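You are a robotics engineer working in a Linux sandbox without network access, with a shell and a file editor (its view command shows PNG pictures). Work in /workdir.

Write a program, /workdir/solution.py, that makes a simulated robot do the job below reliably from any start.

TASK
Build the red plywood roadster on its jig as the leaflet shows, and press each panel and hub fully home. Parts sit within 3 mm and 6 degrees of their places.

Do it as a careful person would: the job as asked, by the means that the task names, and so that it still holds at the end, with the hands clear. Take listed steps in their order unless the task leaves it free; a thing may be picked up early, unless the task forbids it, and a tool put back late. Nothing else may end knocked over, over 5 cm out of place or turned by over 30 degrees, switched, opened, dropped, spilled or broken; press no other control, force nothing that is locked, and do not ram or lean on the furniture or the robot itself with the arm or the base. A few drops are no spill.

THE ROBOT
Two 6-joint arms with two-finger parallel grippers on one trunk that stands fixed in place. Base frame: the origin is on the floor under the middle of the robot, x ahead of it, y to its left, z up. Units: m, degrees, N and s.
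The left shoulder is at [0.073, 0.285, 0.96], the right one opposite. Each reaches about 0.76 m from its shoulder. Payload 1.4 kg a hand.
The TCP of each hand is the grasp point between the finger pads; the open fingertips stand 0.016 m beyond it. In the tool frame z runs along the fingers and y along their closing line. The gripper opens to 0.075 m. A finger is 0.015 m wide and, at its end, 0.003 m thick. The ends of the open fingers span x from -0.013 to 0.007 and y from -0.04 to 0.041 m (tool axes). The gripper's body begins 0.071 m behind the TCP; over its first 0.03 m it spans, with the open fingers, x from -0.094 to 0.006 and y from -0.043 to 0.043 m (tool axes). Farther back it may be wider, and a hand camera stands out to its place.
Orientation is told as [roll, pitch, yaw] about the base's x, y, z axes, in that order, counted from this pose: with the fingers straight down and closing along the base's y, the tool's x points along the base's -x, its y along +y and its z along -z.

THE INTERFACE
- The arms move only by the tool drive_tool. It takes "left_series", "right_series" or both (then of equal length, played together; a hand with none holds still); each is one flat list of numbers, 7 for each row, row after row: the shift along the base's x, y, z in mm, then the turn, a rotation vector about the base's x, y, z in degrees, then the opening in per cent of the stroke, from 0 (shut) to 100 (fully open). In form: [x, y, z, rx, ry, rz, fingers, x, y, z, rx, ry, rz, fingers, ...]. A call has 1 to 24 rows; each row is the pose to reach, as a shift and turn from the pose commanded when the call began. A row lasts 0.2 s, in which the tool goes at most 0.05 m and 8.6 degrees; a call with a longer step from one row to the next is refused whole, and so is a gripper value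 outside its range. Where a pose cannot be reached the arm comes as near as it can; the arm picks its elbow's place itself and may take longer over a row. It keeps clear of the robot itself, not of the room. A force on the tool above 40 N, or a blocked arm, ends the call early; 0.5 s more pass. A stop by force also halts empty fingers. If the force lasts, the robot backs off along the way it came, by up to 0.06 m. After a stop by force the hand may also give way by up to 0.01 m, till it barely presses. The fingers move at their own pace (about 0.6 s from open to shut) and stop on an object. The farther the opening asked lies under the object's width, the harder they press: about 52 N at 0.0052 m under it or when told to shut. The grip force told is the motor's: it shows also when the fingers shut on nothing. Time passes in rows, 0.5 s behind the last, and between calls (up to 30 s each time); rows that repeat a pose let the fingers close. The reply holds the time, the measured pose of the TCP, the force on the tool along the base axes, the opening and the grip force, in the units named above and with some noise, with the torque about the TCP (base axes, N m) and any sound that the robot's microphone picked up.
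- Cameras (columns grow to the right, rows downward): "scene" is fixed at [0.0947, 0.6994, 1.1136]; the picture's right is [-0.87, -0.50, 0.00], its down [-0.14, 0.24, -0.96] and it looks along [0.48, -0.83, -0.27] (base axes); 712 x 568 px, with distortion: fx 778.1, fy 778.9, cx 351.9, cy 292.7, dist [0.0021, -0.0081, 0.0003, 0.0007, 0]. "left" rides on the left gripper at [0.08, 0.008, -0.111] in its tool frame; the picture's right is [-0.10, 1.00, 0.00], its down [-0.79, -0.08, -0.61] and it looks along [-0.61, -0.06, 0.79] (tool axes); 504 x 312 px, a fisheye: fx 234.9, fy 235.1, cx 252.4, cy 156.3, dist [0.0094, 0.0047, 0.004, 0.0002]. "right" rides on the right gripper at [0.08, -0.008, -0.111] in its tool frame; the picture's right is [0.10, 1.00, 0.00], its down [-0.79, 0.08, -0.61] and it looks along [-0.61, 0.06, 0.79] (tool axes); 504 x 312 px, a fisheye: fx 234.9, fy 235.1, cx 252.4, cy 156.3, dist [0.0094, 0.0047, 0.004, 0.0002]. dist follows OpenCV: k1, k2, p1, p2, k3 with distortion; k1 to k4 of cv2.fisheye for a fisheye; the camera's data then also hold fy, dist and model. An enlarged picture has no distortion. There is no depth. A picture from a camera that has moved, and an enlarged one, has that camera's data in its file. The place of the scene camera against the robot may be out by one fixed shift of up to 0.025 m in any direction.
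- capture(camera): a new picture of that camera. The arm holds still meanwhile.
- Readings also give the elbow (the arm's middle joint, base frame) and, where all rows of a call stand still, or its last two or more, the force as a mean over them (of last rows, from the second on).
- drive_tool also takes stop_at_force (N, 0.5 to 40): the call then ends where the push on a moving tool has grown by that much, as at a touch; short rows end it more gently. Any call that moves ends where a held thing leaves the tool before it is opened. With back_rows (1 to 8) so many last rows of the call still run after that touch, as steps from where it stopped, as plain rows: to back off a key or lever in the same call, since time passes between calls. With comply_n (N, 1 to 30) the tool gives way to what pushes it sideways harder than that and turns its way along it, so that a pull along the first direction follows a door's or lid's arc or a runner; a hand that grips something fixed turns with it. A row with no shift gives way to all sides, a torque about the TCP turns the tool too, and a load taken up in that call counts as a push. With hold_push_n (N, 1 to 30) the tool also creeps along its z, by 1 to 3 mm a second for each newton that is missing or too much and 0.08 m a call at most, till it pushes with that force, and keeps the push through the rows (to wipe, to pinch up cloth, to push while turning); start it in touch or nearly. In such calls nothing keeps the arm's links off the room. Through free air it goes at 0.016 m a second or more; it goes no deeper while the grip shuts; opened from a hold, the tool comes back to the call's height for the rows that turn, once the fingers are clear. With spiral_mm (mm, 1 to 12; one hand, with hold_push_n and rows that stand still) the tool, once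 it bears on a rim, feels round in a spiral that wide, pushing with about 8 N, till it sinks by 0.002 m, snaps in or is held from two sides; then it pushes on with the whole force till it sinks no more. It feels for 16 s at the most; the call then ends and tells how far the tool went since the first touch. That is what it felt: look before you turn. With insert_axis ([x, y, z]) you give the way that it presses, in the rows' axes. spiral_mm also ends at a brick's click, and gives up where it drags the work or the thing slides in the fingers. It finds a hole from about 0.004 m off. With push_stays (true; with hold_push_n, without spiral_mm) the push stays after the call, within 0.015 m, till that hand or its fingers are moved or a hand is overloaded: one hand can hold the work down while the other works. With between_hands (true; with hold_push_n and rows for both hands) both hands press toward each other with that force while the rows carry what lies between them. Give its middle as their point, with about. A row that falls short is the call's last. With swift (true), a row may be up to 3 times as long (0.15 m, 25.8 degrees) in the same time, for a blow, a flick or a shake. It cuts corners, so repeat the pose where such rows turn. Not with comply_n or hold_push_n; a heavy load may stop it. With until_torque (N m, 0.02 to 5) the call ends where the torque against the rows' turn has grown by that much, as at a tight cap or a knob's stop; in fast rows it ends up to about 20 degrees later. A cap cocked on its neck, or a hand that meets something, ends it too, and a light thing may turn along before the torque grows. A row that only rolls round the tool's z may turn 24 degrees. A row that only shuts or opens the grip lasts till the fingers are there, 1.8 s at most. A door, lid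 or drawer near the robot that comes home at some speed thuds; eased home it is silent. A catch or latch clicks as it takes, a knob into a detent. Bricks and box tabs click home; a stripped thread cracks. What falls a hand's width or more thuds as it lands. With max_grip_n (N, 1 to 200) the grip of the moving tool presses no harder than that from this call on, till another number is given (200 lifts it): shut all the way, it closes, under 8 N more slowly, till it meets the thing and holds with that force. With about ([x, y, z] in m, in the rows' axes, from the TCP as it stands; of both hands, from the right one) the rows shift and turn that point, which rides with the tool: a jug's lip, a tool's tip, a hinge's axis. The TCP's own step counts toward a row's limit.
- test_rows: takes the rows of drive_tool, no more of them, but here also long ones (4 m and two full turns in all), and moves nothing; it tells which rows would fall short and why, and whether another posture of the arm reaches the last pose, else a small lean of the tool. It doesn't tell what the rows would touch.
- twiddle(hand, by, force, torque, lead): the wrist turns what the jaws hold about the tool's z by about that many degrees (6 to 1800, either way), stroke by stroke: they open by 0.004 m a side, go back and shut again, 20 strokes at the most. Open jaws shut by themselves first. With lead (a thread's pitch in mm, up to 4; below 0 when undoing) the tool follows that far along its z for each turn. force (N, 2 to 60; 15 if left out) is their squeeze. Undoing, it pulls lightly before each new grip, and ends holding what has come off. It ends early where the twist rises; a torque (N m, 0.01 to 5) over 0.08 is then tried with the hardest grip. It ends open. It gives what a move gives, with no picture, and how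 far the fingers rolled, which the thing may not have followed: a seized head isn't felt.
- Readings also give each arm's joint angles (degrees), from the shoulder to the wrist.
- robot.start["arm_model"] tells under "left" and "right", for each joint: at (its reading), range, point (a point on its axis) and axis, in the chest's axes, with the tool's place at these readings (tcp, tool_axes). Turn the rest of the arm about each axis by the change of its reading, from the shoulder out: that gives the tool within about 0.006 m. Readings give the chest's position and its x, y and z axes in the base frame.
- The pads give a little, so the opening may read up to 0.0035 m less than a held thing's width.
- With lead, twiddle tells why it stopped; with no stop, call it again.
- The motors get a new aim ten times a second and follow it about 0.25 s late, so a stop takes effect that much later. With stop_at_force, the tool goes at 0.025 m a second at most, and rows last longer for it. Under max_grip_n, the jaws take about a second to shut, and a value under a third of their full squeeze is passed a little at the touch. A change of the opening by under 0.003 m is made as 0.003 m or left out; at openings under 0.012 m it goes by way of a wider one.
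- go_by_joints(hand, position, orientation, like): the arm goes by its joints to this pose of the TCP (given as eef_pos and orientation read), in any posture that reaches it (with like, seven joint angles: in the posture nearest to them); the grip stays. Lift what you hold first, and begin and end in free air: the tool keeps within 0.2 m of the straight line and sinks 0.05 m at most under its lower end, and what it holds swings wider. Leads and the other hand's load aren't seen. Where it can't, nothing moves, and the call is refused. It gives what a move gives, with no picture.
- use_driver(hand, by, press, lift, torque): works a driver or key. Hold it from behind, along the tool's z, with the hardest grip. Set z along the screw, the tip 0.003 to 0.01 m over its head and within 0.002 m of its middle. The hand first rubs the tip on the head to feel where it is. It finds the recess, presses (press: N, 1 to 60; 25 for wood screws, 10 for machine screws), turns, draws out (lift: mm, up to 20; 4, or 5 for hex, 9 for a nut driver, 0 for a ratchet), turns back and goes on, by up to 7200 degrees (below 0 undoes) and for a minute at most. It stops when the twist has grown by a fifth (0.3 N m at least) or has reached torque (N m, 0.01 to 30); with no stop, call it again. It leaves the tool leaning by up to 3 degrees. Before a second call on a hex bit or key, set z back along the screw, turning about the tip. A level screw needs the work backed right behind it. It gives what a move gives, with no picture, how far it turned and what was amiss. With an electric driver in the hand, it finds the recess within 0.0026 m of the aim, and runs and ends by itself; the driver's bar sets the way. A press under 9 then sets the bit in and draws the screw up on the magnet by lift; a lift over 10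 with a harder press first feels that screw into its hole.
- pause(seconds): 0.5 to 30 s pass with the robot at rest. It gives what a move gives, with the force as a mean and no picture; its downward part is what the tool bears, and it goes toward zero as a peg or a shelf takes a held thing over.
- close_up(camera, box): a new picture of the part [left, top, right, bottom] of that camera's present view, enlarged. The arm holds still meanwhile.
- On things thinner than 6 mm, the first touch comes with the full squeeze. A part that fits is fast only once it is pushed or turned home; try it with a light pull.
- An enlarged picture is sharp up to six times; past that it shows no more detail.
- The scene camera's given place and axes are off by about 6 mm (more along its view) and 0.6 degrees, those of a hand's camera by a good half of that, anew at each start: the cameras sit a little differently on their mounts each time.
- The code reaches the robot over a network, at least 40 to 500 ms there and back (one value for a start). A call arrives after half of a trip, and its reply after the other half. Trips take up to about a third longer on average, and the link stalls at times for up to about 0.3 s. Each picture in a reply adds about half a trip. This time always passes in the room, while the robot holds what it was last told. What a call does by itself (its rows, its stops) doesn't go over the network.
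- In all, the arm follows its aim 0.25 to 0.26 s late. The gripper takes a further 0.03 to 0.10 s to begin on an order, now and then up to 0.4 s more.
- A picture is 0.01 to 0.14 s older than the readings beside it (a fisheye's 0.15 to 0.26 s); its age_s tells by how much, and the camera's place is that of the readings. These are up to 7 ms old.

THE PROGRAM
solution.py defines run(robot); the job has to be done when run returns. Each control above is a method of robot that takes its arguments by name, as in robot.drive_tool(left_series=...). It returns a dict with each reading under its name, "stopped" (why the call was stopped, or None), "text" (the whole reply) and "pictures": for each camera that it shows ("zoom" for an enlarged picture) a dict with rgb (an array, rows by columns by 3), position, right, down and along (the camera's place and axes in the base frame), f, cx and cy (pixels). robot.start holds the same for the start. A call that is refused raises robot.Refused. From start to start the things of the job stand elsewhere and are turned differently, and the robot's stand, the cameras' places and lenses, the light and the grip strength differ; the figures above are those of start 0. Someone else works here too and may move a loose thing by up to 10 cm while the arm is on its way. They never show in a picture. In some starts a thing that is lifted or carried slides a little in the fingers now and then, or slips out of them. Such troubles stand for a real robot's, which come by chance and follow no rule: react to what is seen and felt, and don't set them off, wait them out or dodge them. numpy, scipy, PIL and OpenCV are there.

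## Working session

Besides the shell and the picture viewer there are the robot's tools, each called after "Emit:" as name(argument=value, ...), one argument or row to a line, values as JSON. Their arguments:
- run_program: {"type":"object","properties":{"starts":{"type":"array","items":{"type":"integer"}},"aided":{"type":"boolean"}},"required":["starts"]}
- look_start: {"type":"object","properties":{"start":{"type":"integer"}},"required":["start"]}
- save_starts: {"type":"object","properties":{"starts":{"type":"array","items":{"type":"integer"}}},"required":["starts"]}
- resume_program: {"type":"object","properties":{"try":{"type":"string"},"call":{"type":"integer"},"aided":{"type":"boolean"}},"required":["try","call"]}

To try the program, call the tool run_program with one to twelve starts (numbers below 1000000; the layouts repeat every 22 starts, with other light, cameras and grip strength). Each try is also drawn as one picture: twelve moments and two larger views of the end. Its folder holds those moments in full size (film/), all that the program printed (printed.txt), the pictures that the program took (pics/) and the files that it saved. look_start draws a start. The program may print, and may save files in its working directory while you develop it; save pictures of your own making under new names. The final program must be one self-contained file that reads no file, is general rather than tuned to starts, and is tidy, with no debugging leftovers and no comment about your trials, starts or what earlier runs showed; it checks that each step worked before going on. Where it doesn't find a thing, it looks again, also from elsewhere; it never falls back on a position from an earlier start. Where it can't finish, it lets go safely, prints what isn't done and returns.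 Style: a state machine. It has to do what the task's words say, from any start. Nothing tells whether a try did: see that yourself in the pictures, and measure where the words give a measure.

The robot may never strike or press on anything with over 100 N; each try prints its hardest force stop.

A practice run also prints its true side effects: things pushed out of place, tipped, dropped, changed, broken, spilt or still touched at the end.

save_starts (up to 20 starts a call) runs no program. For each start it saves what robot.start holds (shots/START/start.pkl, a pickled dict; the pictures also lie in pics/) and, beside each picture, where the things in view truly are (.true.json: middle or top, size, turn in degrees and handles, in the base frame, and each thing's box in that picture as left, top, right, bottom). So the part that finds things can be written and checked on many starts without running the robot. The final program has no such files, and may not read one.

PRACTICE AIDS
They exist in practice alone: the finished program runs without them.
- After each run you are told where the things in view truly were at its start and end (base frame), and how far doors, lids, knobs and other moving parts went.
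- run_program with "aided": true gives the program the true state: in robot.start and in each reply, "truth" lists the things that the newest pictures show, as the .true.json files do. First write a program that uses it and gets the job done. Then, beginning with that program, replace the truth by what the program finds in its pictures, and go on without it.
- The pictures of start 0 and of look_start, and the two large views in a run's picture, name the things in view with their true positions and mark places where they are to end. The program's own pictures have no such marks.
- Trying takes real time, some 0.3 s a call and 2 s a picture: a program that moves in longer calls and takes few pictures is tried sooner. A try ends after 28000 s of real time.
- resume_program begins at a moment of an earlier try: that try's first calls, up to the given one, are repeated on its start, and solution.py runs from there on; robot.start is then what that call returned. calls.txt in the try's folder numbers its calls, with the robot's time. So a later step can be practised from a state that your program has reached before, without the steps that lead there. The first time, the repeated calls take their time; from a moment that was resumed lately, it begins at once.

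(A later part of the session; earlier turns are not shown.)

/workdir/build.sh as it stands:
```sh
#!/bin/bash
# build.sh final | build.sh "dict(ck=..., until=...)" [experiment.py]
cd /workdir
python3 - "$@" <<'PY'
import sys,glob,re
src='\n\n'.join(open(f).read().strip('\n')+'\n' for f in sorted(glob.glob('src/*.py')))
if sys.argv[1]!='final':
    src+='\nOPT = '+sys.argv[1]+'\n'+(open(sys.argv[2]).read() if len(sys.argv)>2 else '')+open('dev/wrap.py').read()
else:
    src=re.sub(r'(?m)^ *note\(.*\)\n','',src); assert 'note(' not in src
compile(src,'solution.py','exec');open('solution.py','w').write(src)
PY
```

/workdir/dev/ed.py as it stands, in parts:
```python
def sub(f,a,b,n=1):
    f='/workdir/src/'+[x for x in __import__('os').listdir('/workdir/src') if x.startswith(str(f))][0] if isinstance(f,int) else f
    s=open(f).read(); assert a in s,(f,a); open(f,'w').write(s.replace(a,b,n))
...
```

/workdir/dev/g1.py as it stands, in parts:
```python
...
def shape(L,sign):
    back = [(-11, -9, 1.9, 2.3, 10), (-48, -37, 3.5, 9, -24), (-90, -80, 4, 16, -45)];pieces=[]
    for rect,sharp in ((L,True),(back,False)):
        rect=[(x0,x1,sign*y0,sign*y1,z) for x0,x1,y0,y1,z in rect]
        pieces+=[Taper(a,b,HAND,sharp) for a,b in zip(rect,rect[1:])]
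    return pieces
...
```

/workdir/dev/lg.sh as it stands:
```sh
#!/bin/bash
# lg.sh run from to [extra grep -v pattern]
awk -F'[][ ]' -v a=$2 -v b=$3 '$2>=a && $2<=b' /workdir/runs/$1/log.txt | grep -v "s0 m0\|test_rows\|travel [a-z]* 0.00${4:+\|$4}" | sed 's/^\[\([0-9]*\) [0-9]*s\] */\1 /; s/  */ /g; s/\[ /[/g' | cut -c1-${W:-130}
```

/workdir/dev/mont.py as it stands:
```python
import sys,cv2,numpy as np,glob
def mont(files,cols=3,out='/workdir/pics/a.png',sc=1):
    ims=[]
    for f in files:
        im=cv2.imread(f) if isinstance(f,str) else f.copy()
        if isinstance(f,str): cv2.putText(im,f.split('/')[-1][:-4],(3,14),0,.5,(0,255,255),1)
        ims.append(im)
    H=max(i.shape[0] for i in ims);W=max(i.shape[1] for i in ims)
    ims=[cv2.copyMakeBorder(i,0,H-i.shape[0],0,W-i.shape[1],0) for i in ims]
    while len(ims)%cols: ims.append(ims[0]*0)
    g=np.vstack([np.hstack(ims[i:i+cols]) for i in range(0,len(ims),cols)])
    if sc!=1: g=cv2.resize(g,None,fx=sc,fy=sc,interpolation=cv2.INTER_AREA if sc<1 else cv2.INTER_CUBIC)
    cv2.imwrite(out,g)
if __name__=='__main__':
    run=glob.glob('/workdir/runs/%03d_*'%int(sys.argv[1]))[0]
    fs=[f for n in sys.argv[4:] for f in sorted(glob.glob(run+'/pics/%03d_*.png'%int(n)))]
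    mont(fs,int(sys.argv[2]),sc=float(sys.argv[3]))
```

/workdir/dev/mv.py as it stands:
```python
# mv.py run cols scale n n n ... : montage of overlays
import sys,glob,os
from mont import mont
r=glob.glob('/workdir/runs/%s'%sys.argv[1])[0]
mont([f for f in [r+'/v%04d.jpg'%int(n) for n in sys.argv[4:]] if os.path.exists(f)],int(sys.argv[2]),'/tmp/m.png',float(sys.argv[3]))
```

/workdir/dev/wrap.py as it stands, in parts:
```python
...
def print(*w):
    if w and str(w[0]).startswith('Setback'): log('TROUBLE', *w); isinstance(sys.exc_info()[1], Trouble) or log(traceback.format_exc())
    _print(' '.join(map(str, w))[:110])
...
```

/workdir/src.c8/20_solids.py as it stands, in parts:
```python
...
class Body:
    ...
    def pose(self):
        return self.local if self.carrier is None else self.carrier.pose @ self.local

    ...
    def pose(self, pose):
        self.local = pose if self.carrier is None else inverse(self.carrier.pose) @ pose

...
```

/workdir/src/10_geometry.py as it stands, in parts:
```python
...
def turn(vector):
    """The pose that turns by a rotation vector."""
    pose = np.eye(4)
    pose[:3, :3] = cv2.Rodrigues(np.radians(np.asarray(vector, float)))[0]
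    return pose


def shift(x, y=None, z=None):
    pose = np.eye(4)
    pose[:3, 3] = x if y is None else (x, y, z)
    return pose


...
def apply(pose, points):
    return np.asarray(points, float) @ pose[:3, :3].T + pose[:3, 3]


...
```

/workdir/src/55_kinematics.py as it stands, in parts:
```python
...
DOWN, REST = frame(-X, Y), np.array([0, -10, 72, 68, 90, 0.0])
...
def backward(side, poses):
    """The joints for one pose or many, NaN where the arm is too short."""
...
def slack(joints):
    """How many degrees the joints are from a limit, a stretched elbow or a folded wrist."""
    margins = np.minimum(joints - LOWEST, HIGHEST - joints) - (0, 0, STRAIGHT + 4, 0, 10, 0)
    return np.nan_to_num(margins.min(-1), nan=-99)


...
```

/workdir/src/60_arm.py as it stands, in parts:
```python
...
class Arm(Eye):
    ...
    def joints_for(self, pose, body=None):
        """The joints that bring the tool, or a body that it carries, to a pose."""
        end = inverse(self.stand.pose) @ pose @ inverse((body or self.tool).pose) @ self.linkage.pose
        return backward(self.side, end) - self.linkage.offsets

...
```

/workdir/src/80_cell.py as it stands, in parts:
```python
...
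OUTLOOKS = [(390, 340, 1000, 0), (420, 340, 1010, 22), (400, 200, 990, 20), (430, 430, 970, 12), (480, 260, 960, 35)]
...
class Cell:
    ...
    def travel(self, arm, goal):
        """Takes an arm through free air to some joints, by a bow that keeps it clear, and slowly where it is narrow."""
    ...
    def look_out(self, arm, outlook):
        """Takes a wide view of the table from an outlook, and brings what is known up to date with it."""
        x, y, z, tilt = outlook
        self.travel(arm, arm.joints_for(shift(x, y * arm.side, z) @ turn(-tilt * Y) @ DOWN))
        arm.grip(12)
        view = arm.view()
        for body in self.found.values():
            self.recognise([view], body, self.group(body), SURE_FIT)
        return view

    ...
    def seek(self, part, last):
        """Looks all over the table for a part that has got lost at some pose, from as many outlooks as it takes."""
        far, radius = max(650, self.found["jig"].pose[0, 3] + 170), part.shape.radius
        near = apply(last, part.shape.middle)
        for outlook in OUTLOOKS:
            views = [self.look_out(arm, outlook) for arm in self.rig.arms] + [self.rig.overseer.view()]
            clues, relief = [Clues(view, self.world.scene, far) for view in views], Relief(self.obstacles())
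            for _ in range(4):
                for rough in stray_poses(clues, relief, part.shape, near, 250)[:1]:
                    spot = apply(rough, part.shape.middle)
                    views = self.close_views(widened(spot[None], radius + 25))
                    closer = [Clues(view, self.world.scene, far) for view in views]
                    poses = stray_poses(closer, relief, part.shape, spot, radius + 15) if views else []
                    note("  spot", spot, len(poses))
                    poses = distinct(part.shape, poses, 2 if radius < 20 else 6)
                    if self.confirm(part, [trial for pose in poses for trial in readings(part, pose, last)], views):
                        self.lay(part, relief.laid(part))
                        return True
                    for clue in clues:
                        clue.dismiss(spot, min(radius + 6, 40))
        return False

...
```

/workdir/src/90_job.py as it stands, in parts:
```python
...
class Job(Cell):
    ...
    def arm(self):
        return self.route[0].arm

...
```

```bash
cd /workdir; grep -nE "DROPPED|TROUBLE|STATE (choose|give_up|pick|regrasp)|== final|SKIP|!! drive|!! go" runs/045_start131/log.txt | sed -n '18,200p' | cut -c1-175 | awk -F: '{ $1=""; print }' | grep -v "heard: snap" | sed -n '1,200p' | awk 'NR>28' | cut -c1-150 | head -90
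```

```text
 [809 1322s] STATE pick rear deck t=1120
 [910 1472s] !! drive_tool stopped in row 9 (right hand)  the arm was blocked (hand on something outside); the commanded pose is now the measured one 
 [913 1476s] !! drive_tool stopped in row 8 (right hand)  the arm was blocked (hand on something outside); the commanded pose is now the measured one 
 [923 1492s] == final rear deck True False [-0.4 -0.3 -2.5  0.1  5.8 -0.1]
 [923 1492s] STATE regrasp rear deck t=1281
 [951 1547s] !! drive_tool stopped in row 9 (left hand)  the arm was blocked; the commanded pose is now the measured one ['stopped in row 9 (left hand
 [954 1553s] !! drive_tool stopped in row 9 (left hand)  the arm was blocked (hand on something outside); the commanded pose is now the measured one [
 [957 1560s] !! drive_tool stopped in row 8 (left hand)  the arm was blocked (hand on something outside); the commanded pose is now the measured one [
 [967 1574s] == final rear deck True False [-0.3 -0.3 -2.7  0.   5.9 -0.1]
 [967 1574s] STATE regrasp rear deck t=1336
 [995 1625s] !! drive_tool stopped in row 9 (left hand)  the arm was blocked (hand on something outside); the commanded pose is now the measured one [
 [998 1631s] !! drive_tool stopped in row 9 (left hand)  the arm was blocked (hand on something outside); the commanded pose is now the measured one [
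 [1001 1636s] !! drive_tool stopped in row 8 (left hand)  the arm was blocked (hand on something outside); the commanded pose is now the measured one 
 [1004 1641s] !! drive_tool stopped in row 9 (left hand)  the arm was blocked (hand on something outside); the commanded pose is now the measured one 
 [1014 1655s] == final rear deck True False [-0.3 -0.3 -2.5 -0.5  6.1 -0.2]
 [1014 1655s] STATE choose rear deck t=1391
 [1014 1663s] STATE pick rear deck t=1391
 [1094 1775s] !! drive_tool stopped in row 9 (right hand)  the arm was blocked (hand on something outside); the commanded pose is now the measured one
 [1097 1781s] !! drive_tool stopped in row 9 (right hand)  the arm was blocked (hand on something outside); the commanded pose is now the measured one
 [1107 1799s] == final rear deck True False [-0.3 -0.4 -2.6 -0.   5.7 -0.2]
 [1107 1799s] STATE regrasp rear deck t=1510
 [1134 1850s] !! drive_tool stopped in row 8 (left hand)  the arm was blocked (hand on something outside); the commanded pose is now the measured one 
 [1137 1857s] !! drive_tool stopped in row 9 (left hand)  the arm was blocked (hand on something outside); the commanded pose is now the measured one 
 [1140 1863s] !! drive_tool stopped in row 8 (left hand)  the arm was blocked (hand on something outside); the commanded pose is now the measured one 
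 [1150 1879s] == final rear deck True False [-0.3 -0.4 -2.5 -0.   5.9 -0.2]
 [1150 1879s] STATE regrasp rear deck t=1563
 [1176 1922s] !! drive_tool stopped in row 8 (left hand)  the arm was blocked (hand on something outside); the commanded pose is now the measured one 
 [1179 1928s] !! drive_tool stopped in row 9 (left hand)  the arm was blocked (hand on something outside); the commanded pose is now the measured one 
 [1182 1932s] !! drive_tool stopped in row 8 (left hand)  the arm was blocked (hand on something outside); the commanded pose is now the measured one 
 [1185 1938s] !! drive_tool stopped in row 9 (left hand)  the arm was blocked (hand on something outside); the commanded pose is now the measured one 
 [1195 1954s] == final rear deck True False [-0.2  0.1 -0.5  3.6  5.8  2.5]
 [1195 1955s] STATE regrasp rear deck t=1615
 [1225 2013s] !! drive_tool stopped in row 8 (left hand)  the arm was blocked (hand on something outside); the commanded pose is now the measured one 
 [1228 2021s] !! drive_tool stopped in row 10 (left hand)  the arm was blocked (hand on something outside); the commanded pose is now the measured one
 [1231 2028s] !! drive_tool stopped in row 9 (left hand)  the arm was blocked (hand on something outside); the commanded pose is now the measured one 
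 [1234 2036s] !! drive_tool stopped in row 10 (left hand)  the arm was blocked (hand on something outside); the commanded pose is now the measured one
 [1239 2048s] TROUBLE Setback in let_go  the rear deck is not in its place
 [1253 2100s] !! drive_tool None ['heard  thud']
 [1318 2208s] !! drive_tool stopped in row 5 (left hand)  the force on the tool passed its limit at 40 N (the readings are from after the stop); the c
 [1323 2218s] !! drive_tool stopped in row 9 (left hand)  the arm was blocked (hand on something outside); the commanded pose is now the measured one 
 [1326 2222s] !! drive_tool stopped in row 8 (left hand)  the arm was blocked (hand on something outside); the commanded pose is now the measured one 
 [1329 2226s] !! drive_tool stopped in row 9 (left hand)  the arm was blocked (hand on something outside); the commanded pose is now the measured one 
 [1332 2231s] !! drive_tool stopped in row 8 (left hand)  the arm was blocked (hand on something outside); the commanded pose is now the measured one 
 [1337 2237s] TROUBLE Setback in let_go  the rear deck is not in its place
 [1364 2289s] !! drive_tool stopped in row 9 (left hand)  the arm was blocked (hand on something outside); the commanded pose is now the measured one 
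 [1367 2291s] !! drive_tool stopped in row 8 (left hand)  the arm was blocked (hand on something outside); the commanded pose is now the measured one 
 [1370 2295s] !! drive_tool stopped in row 9 (left hand)  the arm was blocked (hand on something outside); the commanded pose is now the measured one 
 [1373 2299s] !! drive_tool stopped in row 8 (left hand)  the arm was blocked (hand on something outside); the commanded pose is now the measured one 
 [1378 2306s] TROUBLE Setback in let_go  the rear deck is not in its place
 [1401 2350s] !! drive_tool stopped in row 4 (left hand)  the force on the tool passed its limit at 40 N (the readings are from after the stop); the c
 [1406 2358s] !! drive_tool stopped in row 8 (left hand)  the arm was blocked (hand on something outside); the commanded pose is now the measured one 
 [1409 2361s] !! drive_tool stopped in row 8 (left hand)  the arm was blocked (hand on something outside); the commanded pose is now the measured one 
 [1412 2364s] !! drive_tool stopped in row 8 (left hand)  the arm was blocked (hand on something outside); the commanded pose is now the measured one 
 [1415 2367s] !! drive_tool stopped in row 8 (left hand)  the arm was blocked (hand on something outside); the commanded pose is now the measured one 
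 [1420 2372s] TROUBLE Setback in let_go  the rear deck is not in its place
 [1450 2438s] !! drive_tool stopped in row 9 (left hand)  the arm was blocked (hand on something outside); the commanded pose is now the measured one 
 [1453 2441s] !! drive_tool stopped in row 8 (left hand)  the arm was blocked (hand on something outside); the commanded pose is now the measured one 
 [1456 2444s] !! drive_tool stopped in row 8 (left hand)  the arm was blocked (hand on something outside); the commanded pose is now the measured one 
 [1459 2448s] !! drive_tool stopped in row 8 (left hand)  the arm was blocked (hand on something outside); the commanded pose is now the measured one 
 [1464 2454s] TROUBLE Setback in let_go  the rear deck is not in its place
 [1496 2525s] !! drive_tool stopped in row 8 (left hand)  the arm was blocked (hand on something outside); the commanded pose is now the measured one 
 [1499 2528s] !! drive_tool stopped in row 8 (left hand)  the arm was blocked (hand on something outside); the commanded pose is now the measured one 
 [1502 2532s] !! drive_tool stopped in row 9 (left hand)  the arm was blocked (hand on something outside); the commanded pose is now the measured one 
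 [1505 2535s] !! drive_tool stopped in row 8 (left hand)  the arm was blocked (hand on something outside); the commanded pose is now the measured one 
 [1510 2540s] TROUBLE Setback in let_go  the rear deck is not in its place
 [1540 2604s] !! drive_tool stopped in row 6 (left hand)  the force on the tool passed its limit at 40 N (the readings are from after the stop); the c
 [1545 2611s] !! drive_tool stopped in row 9 (left hand)  the arm was blocked (hand on something outside); the commanded pose is now the measured one 
 [1548 2614s] !! drive_tool stopped in row 8 (left hand)  the arm was blocked (hand on something outside); the commanded pose is now the measured one 
 [1551 2617s] !! drive_tool stopped in row 9 (left hand)  the arm was blocked (hand on something outside); the commanded pose is now the measured one 
 [1554 2620s] !! drive_tool stopped in row 8 (left hand)  the arm was blocked (hand on something outside); the commanded pose is now the measured one 
 [1559 2626s] TROUBLE Setback in let_go  the rear deck is not in its place
 [1559 2626s] SKIP rear deck
 [1559 2626s] STATE give_up rear deck t=2082
 [1568 2646s] STATE choose rear deck t=2104
 [1568 2646s] STATE pick engine cover t=2104
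 [1591 2670s] !! drive_tool None ['heard  thud']
 [1591 2670s] DROPPED engine cover [464.97 -21.81 880.17]
 [1593 2671s] TROUBLE Setback in offer  the engine cover has slipped out of the fingers
 [1620 2706s] STATE choose engine cover t=2165
 [1620 2717s] STATE pick engine cover t=2165
 [1720 2876s] !! drive_tool stopped in row 9 (left hand)  the arm was blocked; the commanded pose is now the measured one ['stopped in row 9 (left han
 [1730 2897s] == final engine cover True False [-1.8  1.1 -5.3 -0.7  0.5  1.4]
 [1730 2897s] STATE regrasp engine cover t=2342
 [1762 2961s] !! drive_tool stopped in row 7 (right hand)  the arm was blocked; the commanded pose is now the measured one ['stopped in row 7 (right h
 [1765 2965s] !! drive_tool stopped in row 8 (right hand)  the arm was blocked; the commanded pose is now the measured one ['stopped in row 8 (right h
 [1775 2985s] == final engine cover True False [-1.1 -0.7 -5.2 -0.8  0.6  2.7]
 [1775 2985s] STATE regrasp engine cover t=2414
 [1803 3035s] !! drive_tool stopped in row 7 (left hand)  the arm was blocked (hand on something outside); the commanded pose is now the measured one 
 [1806 3038s] !! drive_tool stopped in row 8 (left hand)  the arm was blocked (hand on something outside); the commanded pose is now the measured one 
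 [1809 3042s] !! drive_tool stopped in row 8 (left hand)  the arm was blocked (hand on something outside); the commanded pose is now the measured one 
```

```bash
cd /workdir; for r in 132 137 133; do echo $r; grep -E "== width|TROUBLE|DROPPED|lay " runs/045_start$r/log.txt | grep -A40 -m1 DROPPED | cut -c1-130 | grep -B3 -A1 -E "missed|left the tool|not where" ; done
```

```text
132
[325 452s] TROUBLE Setback in offer: the tailboard has slipped out of the fingers
[352 485s]   lay [-0.    0.    0.03  0.04  0.03  0.  ]
[385 525s] == width 0.00 6.80 [ 2.98  2.74  5.25  0.72 -1.14 -0.24]
[385 525s] TROUBLE Setback in pick: the fingers missed the tailboard
[437 581s] == width 0.00 6.80 [ 2.23  2.48  5.27  0.35 -0.98 -0.08]
[437 581s] TROUBLE Setback in pick: the fingers missed the tailboard
[492 646s] == width 0.00 6.80 [ 3.47  2.18  5.21  0.46 -1.18 -0.11]
[492 646s] TROUBLE Setback in pick: the fingers missed the tailboard
[535 711s] == width 5.60 6.80 [-0.19  0.39 -0.48  0.24  0.24  0.2 ]
137
[386 564s] TROUBLE Setback in offer: the tailboard has slipped out of the fingers
[424 652s]   lay [  0.    -0.   -10.8    2.57  57.24   0.  ]
[447 689s] == width 0.00 12 [ 0.39  0.62  0.24 -0.14 -0.06  0.07]
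[447 689s] TROUBLE Setback in pick: the fingers missed the tailboard
[475 747s]   lay [ 0.    0.    3.67 -4.8  21.41 -0.  ]
--
[916 1445s] TROUBLE Setback in offer: the engine cover has slipped out of the fingers
[942 1491s]   lay [ 0.    0.   -1.    0.01 -0.1  -0.  ]
[973 1542s] == width 0.00 7.73 [ 2.58  1.08  5.4   0.47 -0.46 -0.05]
[973 1542s] TROUBLE Setback in pick: the fingers missed the engine cover
[1007 1591s] == width 6.20 7.73 [-0.14 -0.84 -0.6  -0.19  0.02 -0.11]
133
[923 1679s] TROUBLE Setback in offer: the engine cover has slipped out of the fingers
[950 1719s]   lay [ 0.    0.   -0.13  0.04  0.    0.  ]
[967 1751s] == width 6.20 7.73 [-0.15 -0.7  -0.6  -0.2   0.03 -0.09]
[973 1764s] TROUBLE Setback in hand_over: the right arm stopped: stopped in row 9 (right hand): the held thing left the tool; the 
[1000 1808s]   lay [ 0.    0.   -0.22  0.   -0.03  0.  ]
[1009 1831s] TROUBLE Setback in pick: the engine cover is not where it was
[1034 1871s]   lay [ 0.    0.   -0.05 -0.   -0.03  0.  ]
```

```bash
cd /workdir; W=150 dev/lg.sh 045_start132 352 386 "^zzz" | head -40; W=150 dev/lg.sh 045_start132 510 536 "see" | head
```

```text
352 spot [525.22 101.67 743.06] 55
352 see tailboard Z q0.84 s290 m1 [-0.4 1. -1.2 0.5 4.7 0.9]
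352 see tailboard Z q0.85 s266 m0 [0.3 -0.2 -0.1 0. -0. -0. ]
352 see tailboard S q0.86 s188 m1 [0.1 -0. -0.1 0.1 0.1 -0. ]
352 see tailboard Z q0.83 s285 m0 [-0.1 0.1 0.1 -0. -0. 0. ]
352 see tailboard Z q0.85 s269 m0 [0. 0. -0. -0. -0. -0.]
352 see tailboard S q0.86 s188 m0 [0. 0. -0. 0. 0. -0.]
352 confirm 0.82 742 [530.91 103.06 742.99] [-1. -0. 0.]
352 see tailboard Z q0.84 s289 m1 [-1.3 1.9 0.9 -3.3 -3.5 -1.4]
352 see tailboard Z q0.85 s266 m0 [0.3 -0.2 -0.1 0. -0. -0. ]
352 see tailboard S q0.86 s188 m1 [0.1 0. -0.1 0.1 0.1 -0. ]
352 see tailboard Z q0.83 s285 m0 [-0.1 0.1 0.1 -0. -0. 0. ]
352 see tailboard Z q0.85 s269 m0 [0. 0. -0. -0. -0. -0.]
352 see tailboard S q0.86 s188 m0 [0. 0. -0. 0. 0. -0.]
352 confirm 0.82 742 [531.19 102.44 742.99] [-1. -0. 0.]
352 see tailboard Z q0.84 s291 m2 [-0.6 -1.1 1. -1.3 0.2 -7.3]
352 see tailboard Z q0.85 s266 m0 [0.3 -0.2 -0. 0. 0. -0. ]
352 see tailboard S q0.86 s188 m1 [0.1 0. -0.1 0.1 0.1 -0. ]
352 see tailboard Z q0.83 s285 m0 [-0.1 0.1 0.1 -0. -0. 0. ]
352 see tailboard Z q0.85 s268 m0 [0. 0. -0. -0. -0. -0.]
352 see tailboard S q0.86 s188 m0 [0. 0. -0. 0. 0. -0.]
352 confirm 0.82 741 [531.04 102.72 742.97] [-1. -0. 0.]
352 see tailboard Z q0.84 s291 m3 [-0.4 4.2 -1.4 -7.7 1.3 -2.2]
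352 see tailboard Z q0.85 s266 m0 [0.3 -0.2 -0.1 0. -0. -0. ]
352 see tailboard S q0.86 s188 m1 [0.1 0. -0.1 0.1 0.1 -0. ]
352 see tailboard Z q0.83 s285 m0 [-0.1 0.1 0.1 -0. -0. 0. ]
352 see tailboard Z q0.85 s268 m0 [0. 0. -0. -0. -0. -0.]
352 see tailboard S q0.86 s188 m0 [0. 0. -0. 0. 0. -0.]
352 confirm 0.82 741 [531.02 101.55 743. ] [-1. -0. 0.]
352 see tailboard Z q0.83 s289 m1 [-2.5 -0.4 0.7 2.6 0.7 -1.2]
352 see tailboard Z q0.85 s266 m0 [0.3 -0.2 -0. 0.1 -0. -0. ]
352 see tailboard S q0.86 s188 m1 [0.1 -0. -0.1 0.1 0.1 -0. ]
352 see tailboard Z q0.83 s286 m0 [-0.1 0.1 0.1 -0. -0. 0. ]
352 see tailboard Z q0.85 s269 m0 [0. 0. -0. -0. -0. 0.]
352 see tailboard S q0.86 s188 m0 [0. 0. -0. 0. 0. -0.]
352 confirm 0.82 743 [531.98 103.31 742.97] [-1. -0. 0.]
352 see tailboard Z q0.42 s175 m2 [1.1 -1.1 -2.7 6.2 2.3 -3.8]
352 see tailboard Z q0.47 s163 m6 [0.8 -0.4 -0.6 -0.1 0.6 -0.5]
352 see tailboard S q0.22 s185 m13 BAD [-0.1 0.2 0.4 -0.2 1. -0.3]
352 see tailboard Z q0.39 s119 m1 BAD [0. -0.1 0.1 -0. -0.2 0. ]
524 servo r [-2.3 -0.2 -4.4 -0.4 0.3 0.3] -> [2.2 -0.6 1.9 -0.2 -0.8 -0.3] n 4
531 servo r [-1.1 0.1 -2.5 -0.2 0.2 0.1] -> [0.5 -0.2 -0.1 -0.2 -0.2 -0.2] n 4
534 servo r [-2.6 -0.8 -5.5 -0.4 0.6 0.1] -> [-0.1 0. 0.6 -0.2 -0.2 -0.2] n 2
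535 == width 5.60 6.80 [-0.19 0.39 -0.48 0.24 0.24 0.2 ]
```

```bash
cd /workdir; W=150 dev/lg.sh 045_start132 353 386 "see" | head -20; W=150 dev/lg.sh 045_start137 950 974 "see" | head -20;  W=150 dev/lg.sh 045_start137 975 1008 "see" | tail -8; cd dev; python3 mv.py 045_start132 3 0.7 372 373 386 2>&1 | tail -1; ls ../runs/045_start132 | grep -E "^v03[5-9]"
```

```text
364 servo r [2.9 -2.1 1.5 0. -0.2 -0.2] -> [1.7 -0.7 1. 0.2 -0.2 -0.1] n 1
375 servo r [-0.2 -1.8 -3. -0. 0.1 -0.1] -> [0.4 -0.1 0.2 -0.2 -0.5 -0.1] n 8
384 servo r [-1.5 -1.4 -6.4 -0.4 0.4 0.1] -> [-2.8 -3. -5.1 -0.8 0.9 0.2] n 8
385 == width 0.00 6.80 [2.98 2.74 5.25 0.72 -1.14 -0.24]
385 TROUBLE Setback in pick: the fingers missed the tailboard
385 STATE recover tailboard t=483
953 servo r [-2. 0.4 -1.3 0.1 0.7 0.3] -> [-0.8 0.1 -0.6 -0.2 0.4 -0. ] n 1
963 servo r [-1.8 -0.5 -2.1 -0.3 0.4 -0.1] -> [0. 0.4 0.1 0.2 -0.1 -0. ] n 7
972 servo r [-0.6 0.9 -5. 0.2 0.1 0. ] -> [-2.9 -1.1 -5.1 -0.3 0.6 0.1] n 8
973 == width 0.00 7.73 [2.58 1.08 5.4 0.47 -0.46 -0.05]
973 TROUBLE Setback in pick: the fingers missed the engine cover
973 STATE recover engine cover t=1505
989 confirm 0.91 527 [554.17 -185.86 744.04] [-0. -0. 1.]
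989 STATE choose engine cover t=1530
989 == engine cover 27.10 ['right', 'left', 'left']
989 STATE pick engine cover t=1530
999 servo r [0.5 -0.1 0.8 0.1 -0. -0. ] -> [0.5 -0.1 0.8 0.1 -0. -0. ] n 0
1004 servo r [2.9 0.6 0.9 0.2 -0.5 0. ] -> [-0.5 -0.1 0.1 -0.5 0.2 0.1] n 2
1006 servo r [-0.5 -0.3 -1.8 -0.3 0.2 0.1] -> [0.1 0.8 0.8 0.2 -0. 0.1] n 1
1007 == width 6.20 7.73 [-0.14 -0.84 -0.6 -0.19 0.02 -0.11]
ValueError: max() iterable argument is empty
v0350.jpg
v0351.jpg
v0352.jpg
v0360.jpg
v0361.jpg
v0362.jpg
v0366.jpg
v0367.jpg
v0394.jpg
v0399.jpg
```

```bash
cd /workdir/dev; cat > _e.py <<'EOF'
from ed import *
sub(80,'''self.travel(arm, arm.joints_for(shift(x, y * arm.side, z) @ turn(-tilt * Y) @ DOWN))''','''self.travel(arm, backward(arm.side, shift(x, y * arm.side, z) @ turn(-tilt * Y) @ DOWN))''')
sub(80,'''        far, radius = max(650, self.found["jig"].pose[0, 3] + 170), part.shape.radius
        near = apply(last, part.shape.middle)
        for outlook in OUTLOOKS:
''','''        near, radius = apply(last, part.shape.middle), part.shape.radius
        for outlook, far in zip(OUTLOOKS, itertools.count(max(650, self.found["jig"].pose[0, 3] + 170), 40)):
''')
EOF
python3 _e.py; python3 - <<'EOF'
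from lib import *
for x,y,z,t in OUTLOOKS:
    j=backward(1,shift(x,y,z)@turn(-t*Y)@DOWN); print(j.round(1),slack(j).round(1))
EOF
cd ..; grep -hE "== final (rear deck|engine)" runs/045_start13[02357]/log.txt | cut -c1-90; grep -n "joints_for(" src/80_cell.py src/90_job.py | cut -c1-150; grep -E "TROUBLE" -B12 runs/045_start130/log.txt | grep -B12 "cannot reach" | cut -c1-150
```

```text
[-6.1 23.9 71.  85.1 90.  -6.1] 2.9
[-6.7  9.3 87.9 60.9 87.5 -6.3] 27.1
[17.1  9.4 91.9 59.5 95.8 16.2] 28.5
[-19.   25.5  74.5  68.6  86.1 -18.6] 19.4
[  6.3  11.2 101.   33.   93.6   5.2] 55.0
[843 1238s] == final rear deck True True [-0.   0.   0.1  0.   0.  -0. ]
[959 1397s] == final engine cover True True [ 0.   0.   0.1 -0.  -0.   0. ]
[896 1245s] == final rear deck True True [-0.  -0.   0.1  0.  -0.   0. ]
[1056 1500s] == final engine cover True False [ 0.3 -0.   0.1  0.1  0.  -0.1]
[1098 1562s] == final engine cover True False [ 0.3 -0.1  0.3  0.1  0.3 -0. ]
[1140 1624s] == final engine cover True False [ 0.1  0.1  0.6 -0.1  0.2  0. ]
[1228 1762s] == final engine cover True True [ 0.   0.   0.1  0.  -0.   0. ]
[1134 2067s] == final engine cover True False [ 0.3 -0.2  0.8  0.1  0.1  0.1]
[1172 2144s] == final engine cover True False [ 0.1 -0.   0.7  0.2  0.1 -0. ]
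[1212 2218s] == final engine cover True False [ 0.1 -0.1  0.6  0.2  0.2 -0. ]
[1298 2389s] == final engine cover True True [ 0.  -0.   0.1 -0.  -0.1 -0. ]
[722 1126s] == final rear deck True True [-0.  -0.   0.1  0.   0.   0. ]
[849 1326s] == final engine cover True False [ 0.1  0.1  0.3 -0.3  0.2  0. ]
[891 1393s] == final engine cover True False [ 0.4 -0.   0.2 -0.2  0.1 -0. ]
[932 1469s] == final engine cover True False [ 0.4 -0.1  0.2 -0.3  0.1  0. ]
[1023 1652s] == final engine cover True False [-0.   0.   1.  -0.1  1.6  0.4]
[1057 1703s] == final engine cover True True [ 0.   0.   0.1 -0.  -0.1  0.1]
[890 1412s] == final rear deck True True [-0.  -0.   0.1  0.   0.   0. ]
[1072 1716s] == final engine cover True True [ 0.   0.   0.1  0.  -0.   0.1]
src/80_cell.py:38:        bows += [np.nan_to_num(arm.joints_for(arm.tool_at(end) @ shift(0, 0, -back)) - end)
src/90_job.py:130:        self.travel(arm, arm.joints_for(goal(LIFT)))
src/90_job.py:241:                    and slack(arm.joints_for(np.array([tool, shift(LIFT * Z) @ tool]))).min() > 5):
src/90_job.py:242:                self.travel(arm, arm.joints_for(shift(LIFT * Z) @ tool))
src/90_job.py:299:        self.travel(arm, arm.joints_for(shift(LIFT * Z) @ holder.pose @ tool))
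src/90_job.py:378:        self.travel(giver, giver.joints_for(taken.pose, part))
src/90_job.py:393:        self.travel(arm, arm.joints_for(shift(self.stages()[-1]) @ self.seat(0), part))
[1123 1658s]   see windscreen Z q0.00 s0 m0 BAD [0. 0. 0. 0. 0. 0.]
[1123 1659s]   see windscreen S q0.90 s223 m1  [-3.3  0.4 -0.9  0.3  7.8  0.3]
[1123 1659s]   see windscreen Z q0.00 s0 m0 BAD [0. 0. 0. 0. 0. 0.]
[1123 1659s]   gate 18 [-4.8 -0.2 17.9 -0.2  7.1  0.2] [ 2.6  -0.57  4.69]
[1124 1666s]   swept 1.00 0.00 [ 4.   1.6 16.6  0.4  0.3  0.4] [-3.37  2.84  5.63]
[1127 1669s]   see chassis S q0.81 s1548 m2  [-0.   0.   0.1 -0.2 -0.   0. ]
[1127 1670s]   see chassis Z q0.79 s189 m5  [-2.4 -0.8 -1.1 -0.1 -0.2 -0.3]
[1127 1670s]   see windscreen S q0.13 s301 m12 BAD [ 0.8  0.1  0.6  0.2  0.2 -0.1]
[1127 1670s]   see windscreen Z q0.00 s0 m0 BAD [0. 0. 0. 0. 0. 0.]
[1127 1670s]   see windscreen S q0.86 s237 m1  [-4.   0.3  0.8  0.3  6.9 -0.2]
[1127 1670s]   see windscreen Z q0.00 s0 m0 BAD [0. 0. 0. 0. 0. 0.]
[1127 1670s]   gate 18 [-4.6  0.2 18.1 -0.2  6.4  0.3] [ 2.16 -1.01  4.75]
[1127 1670s] TROUBLE Setback in insert: the left arm cannot reach that far
```

```bash
cd /workdir
./build.sh "dict()"
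```

```text
(no output)
```

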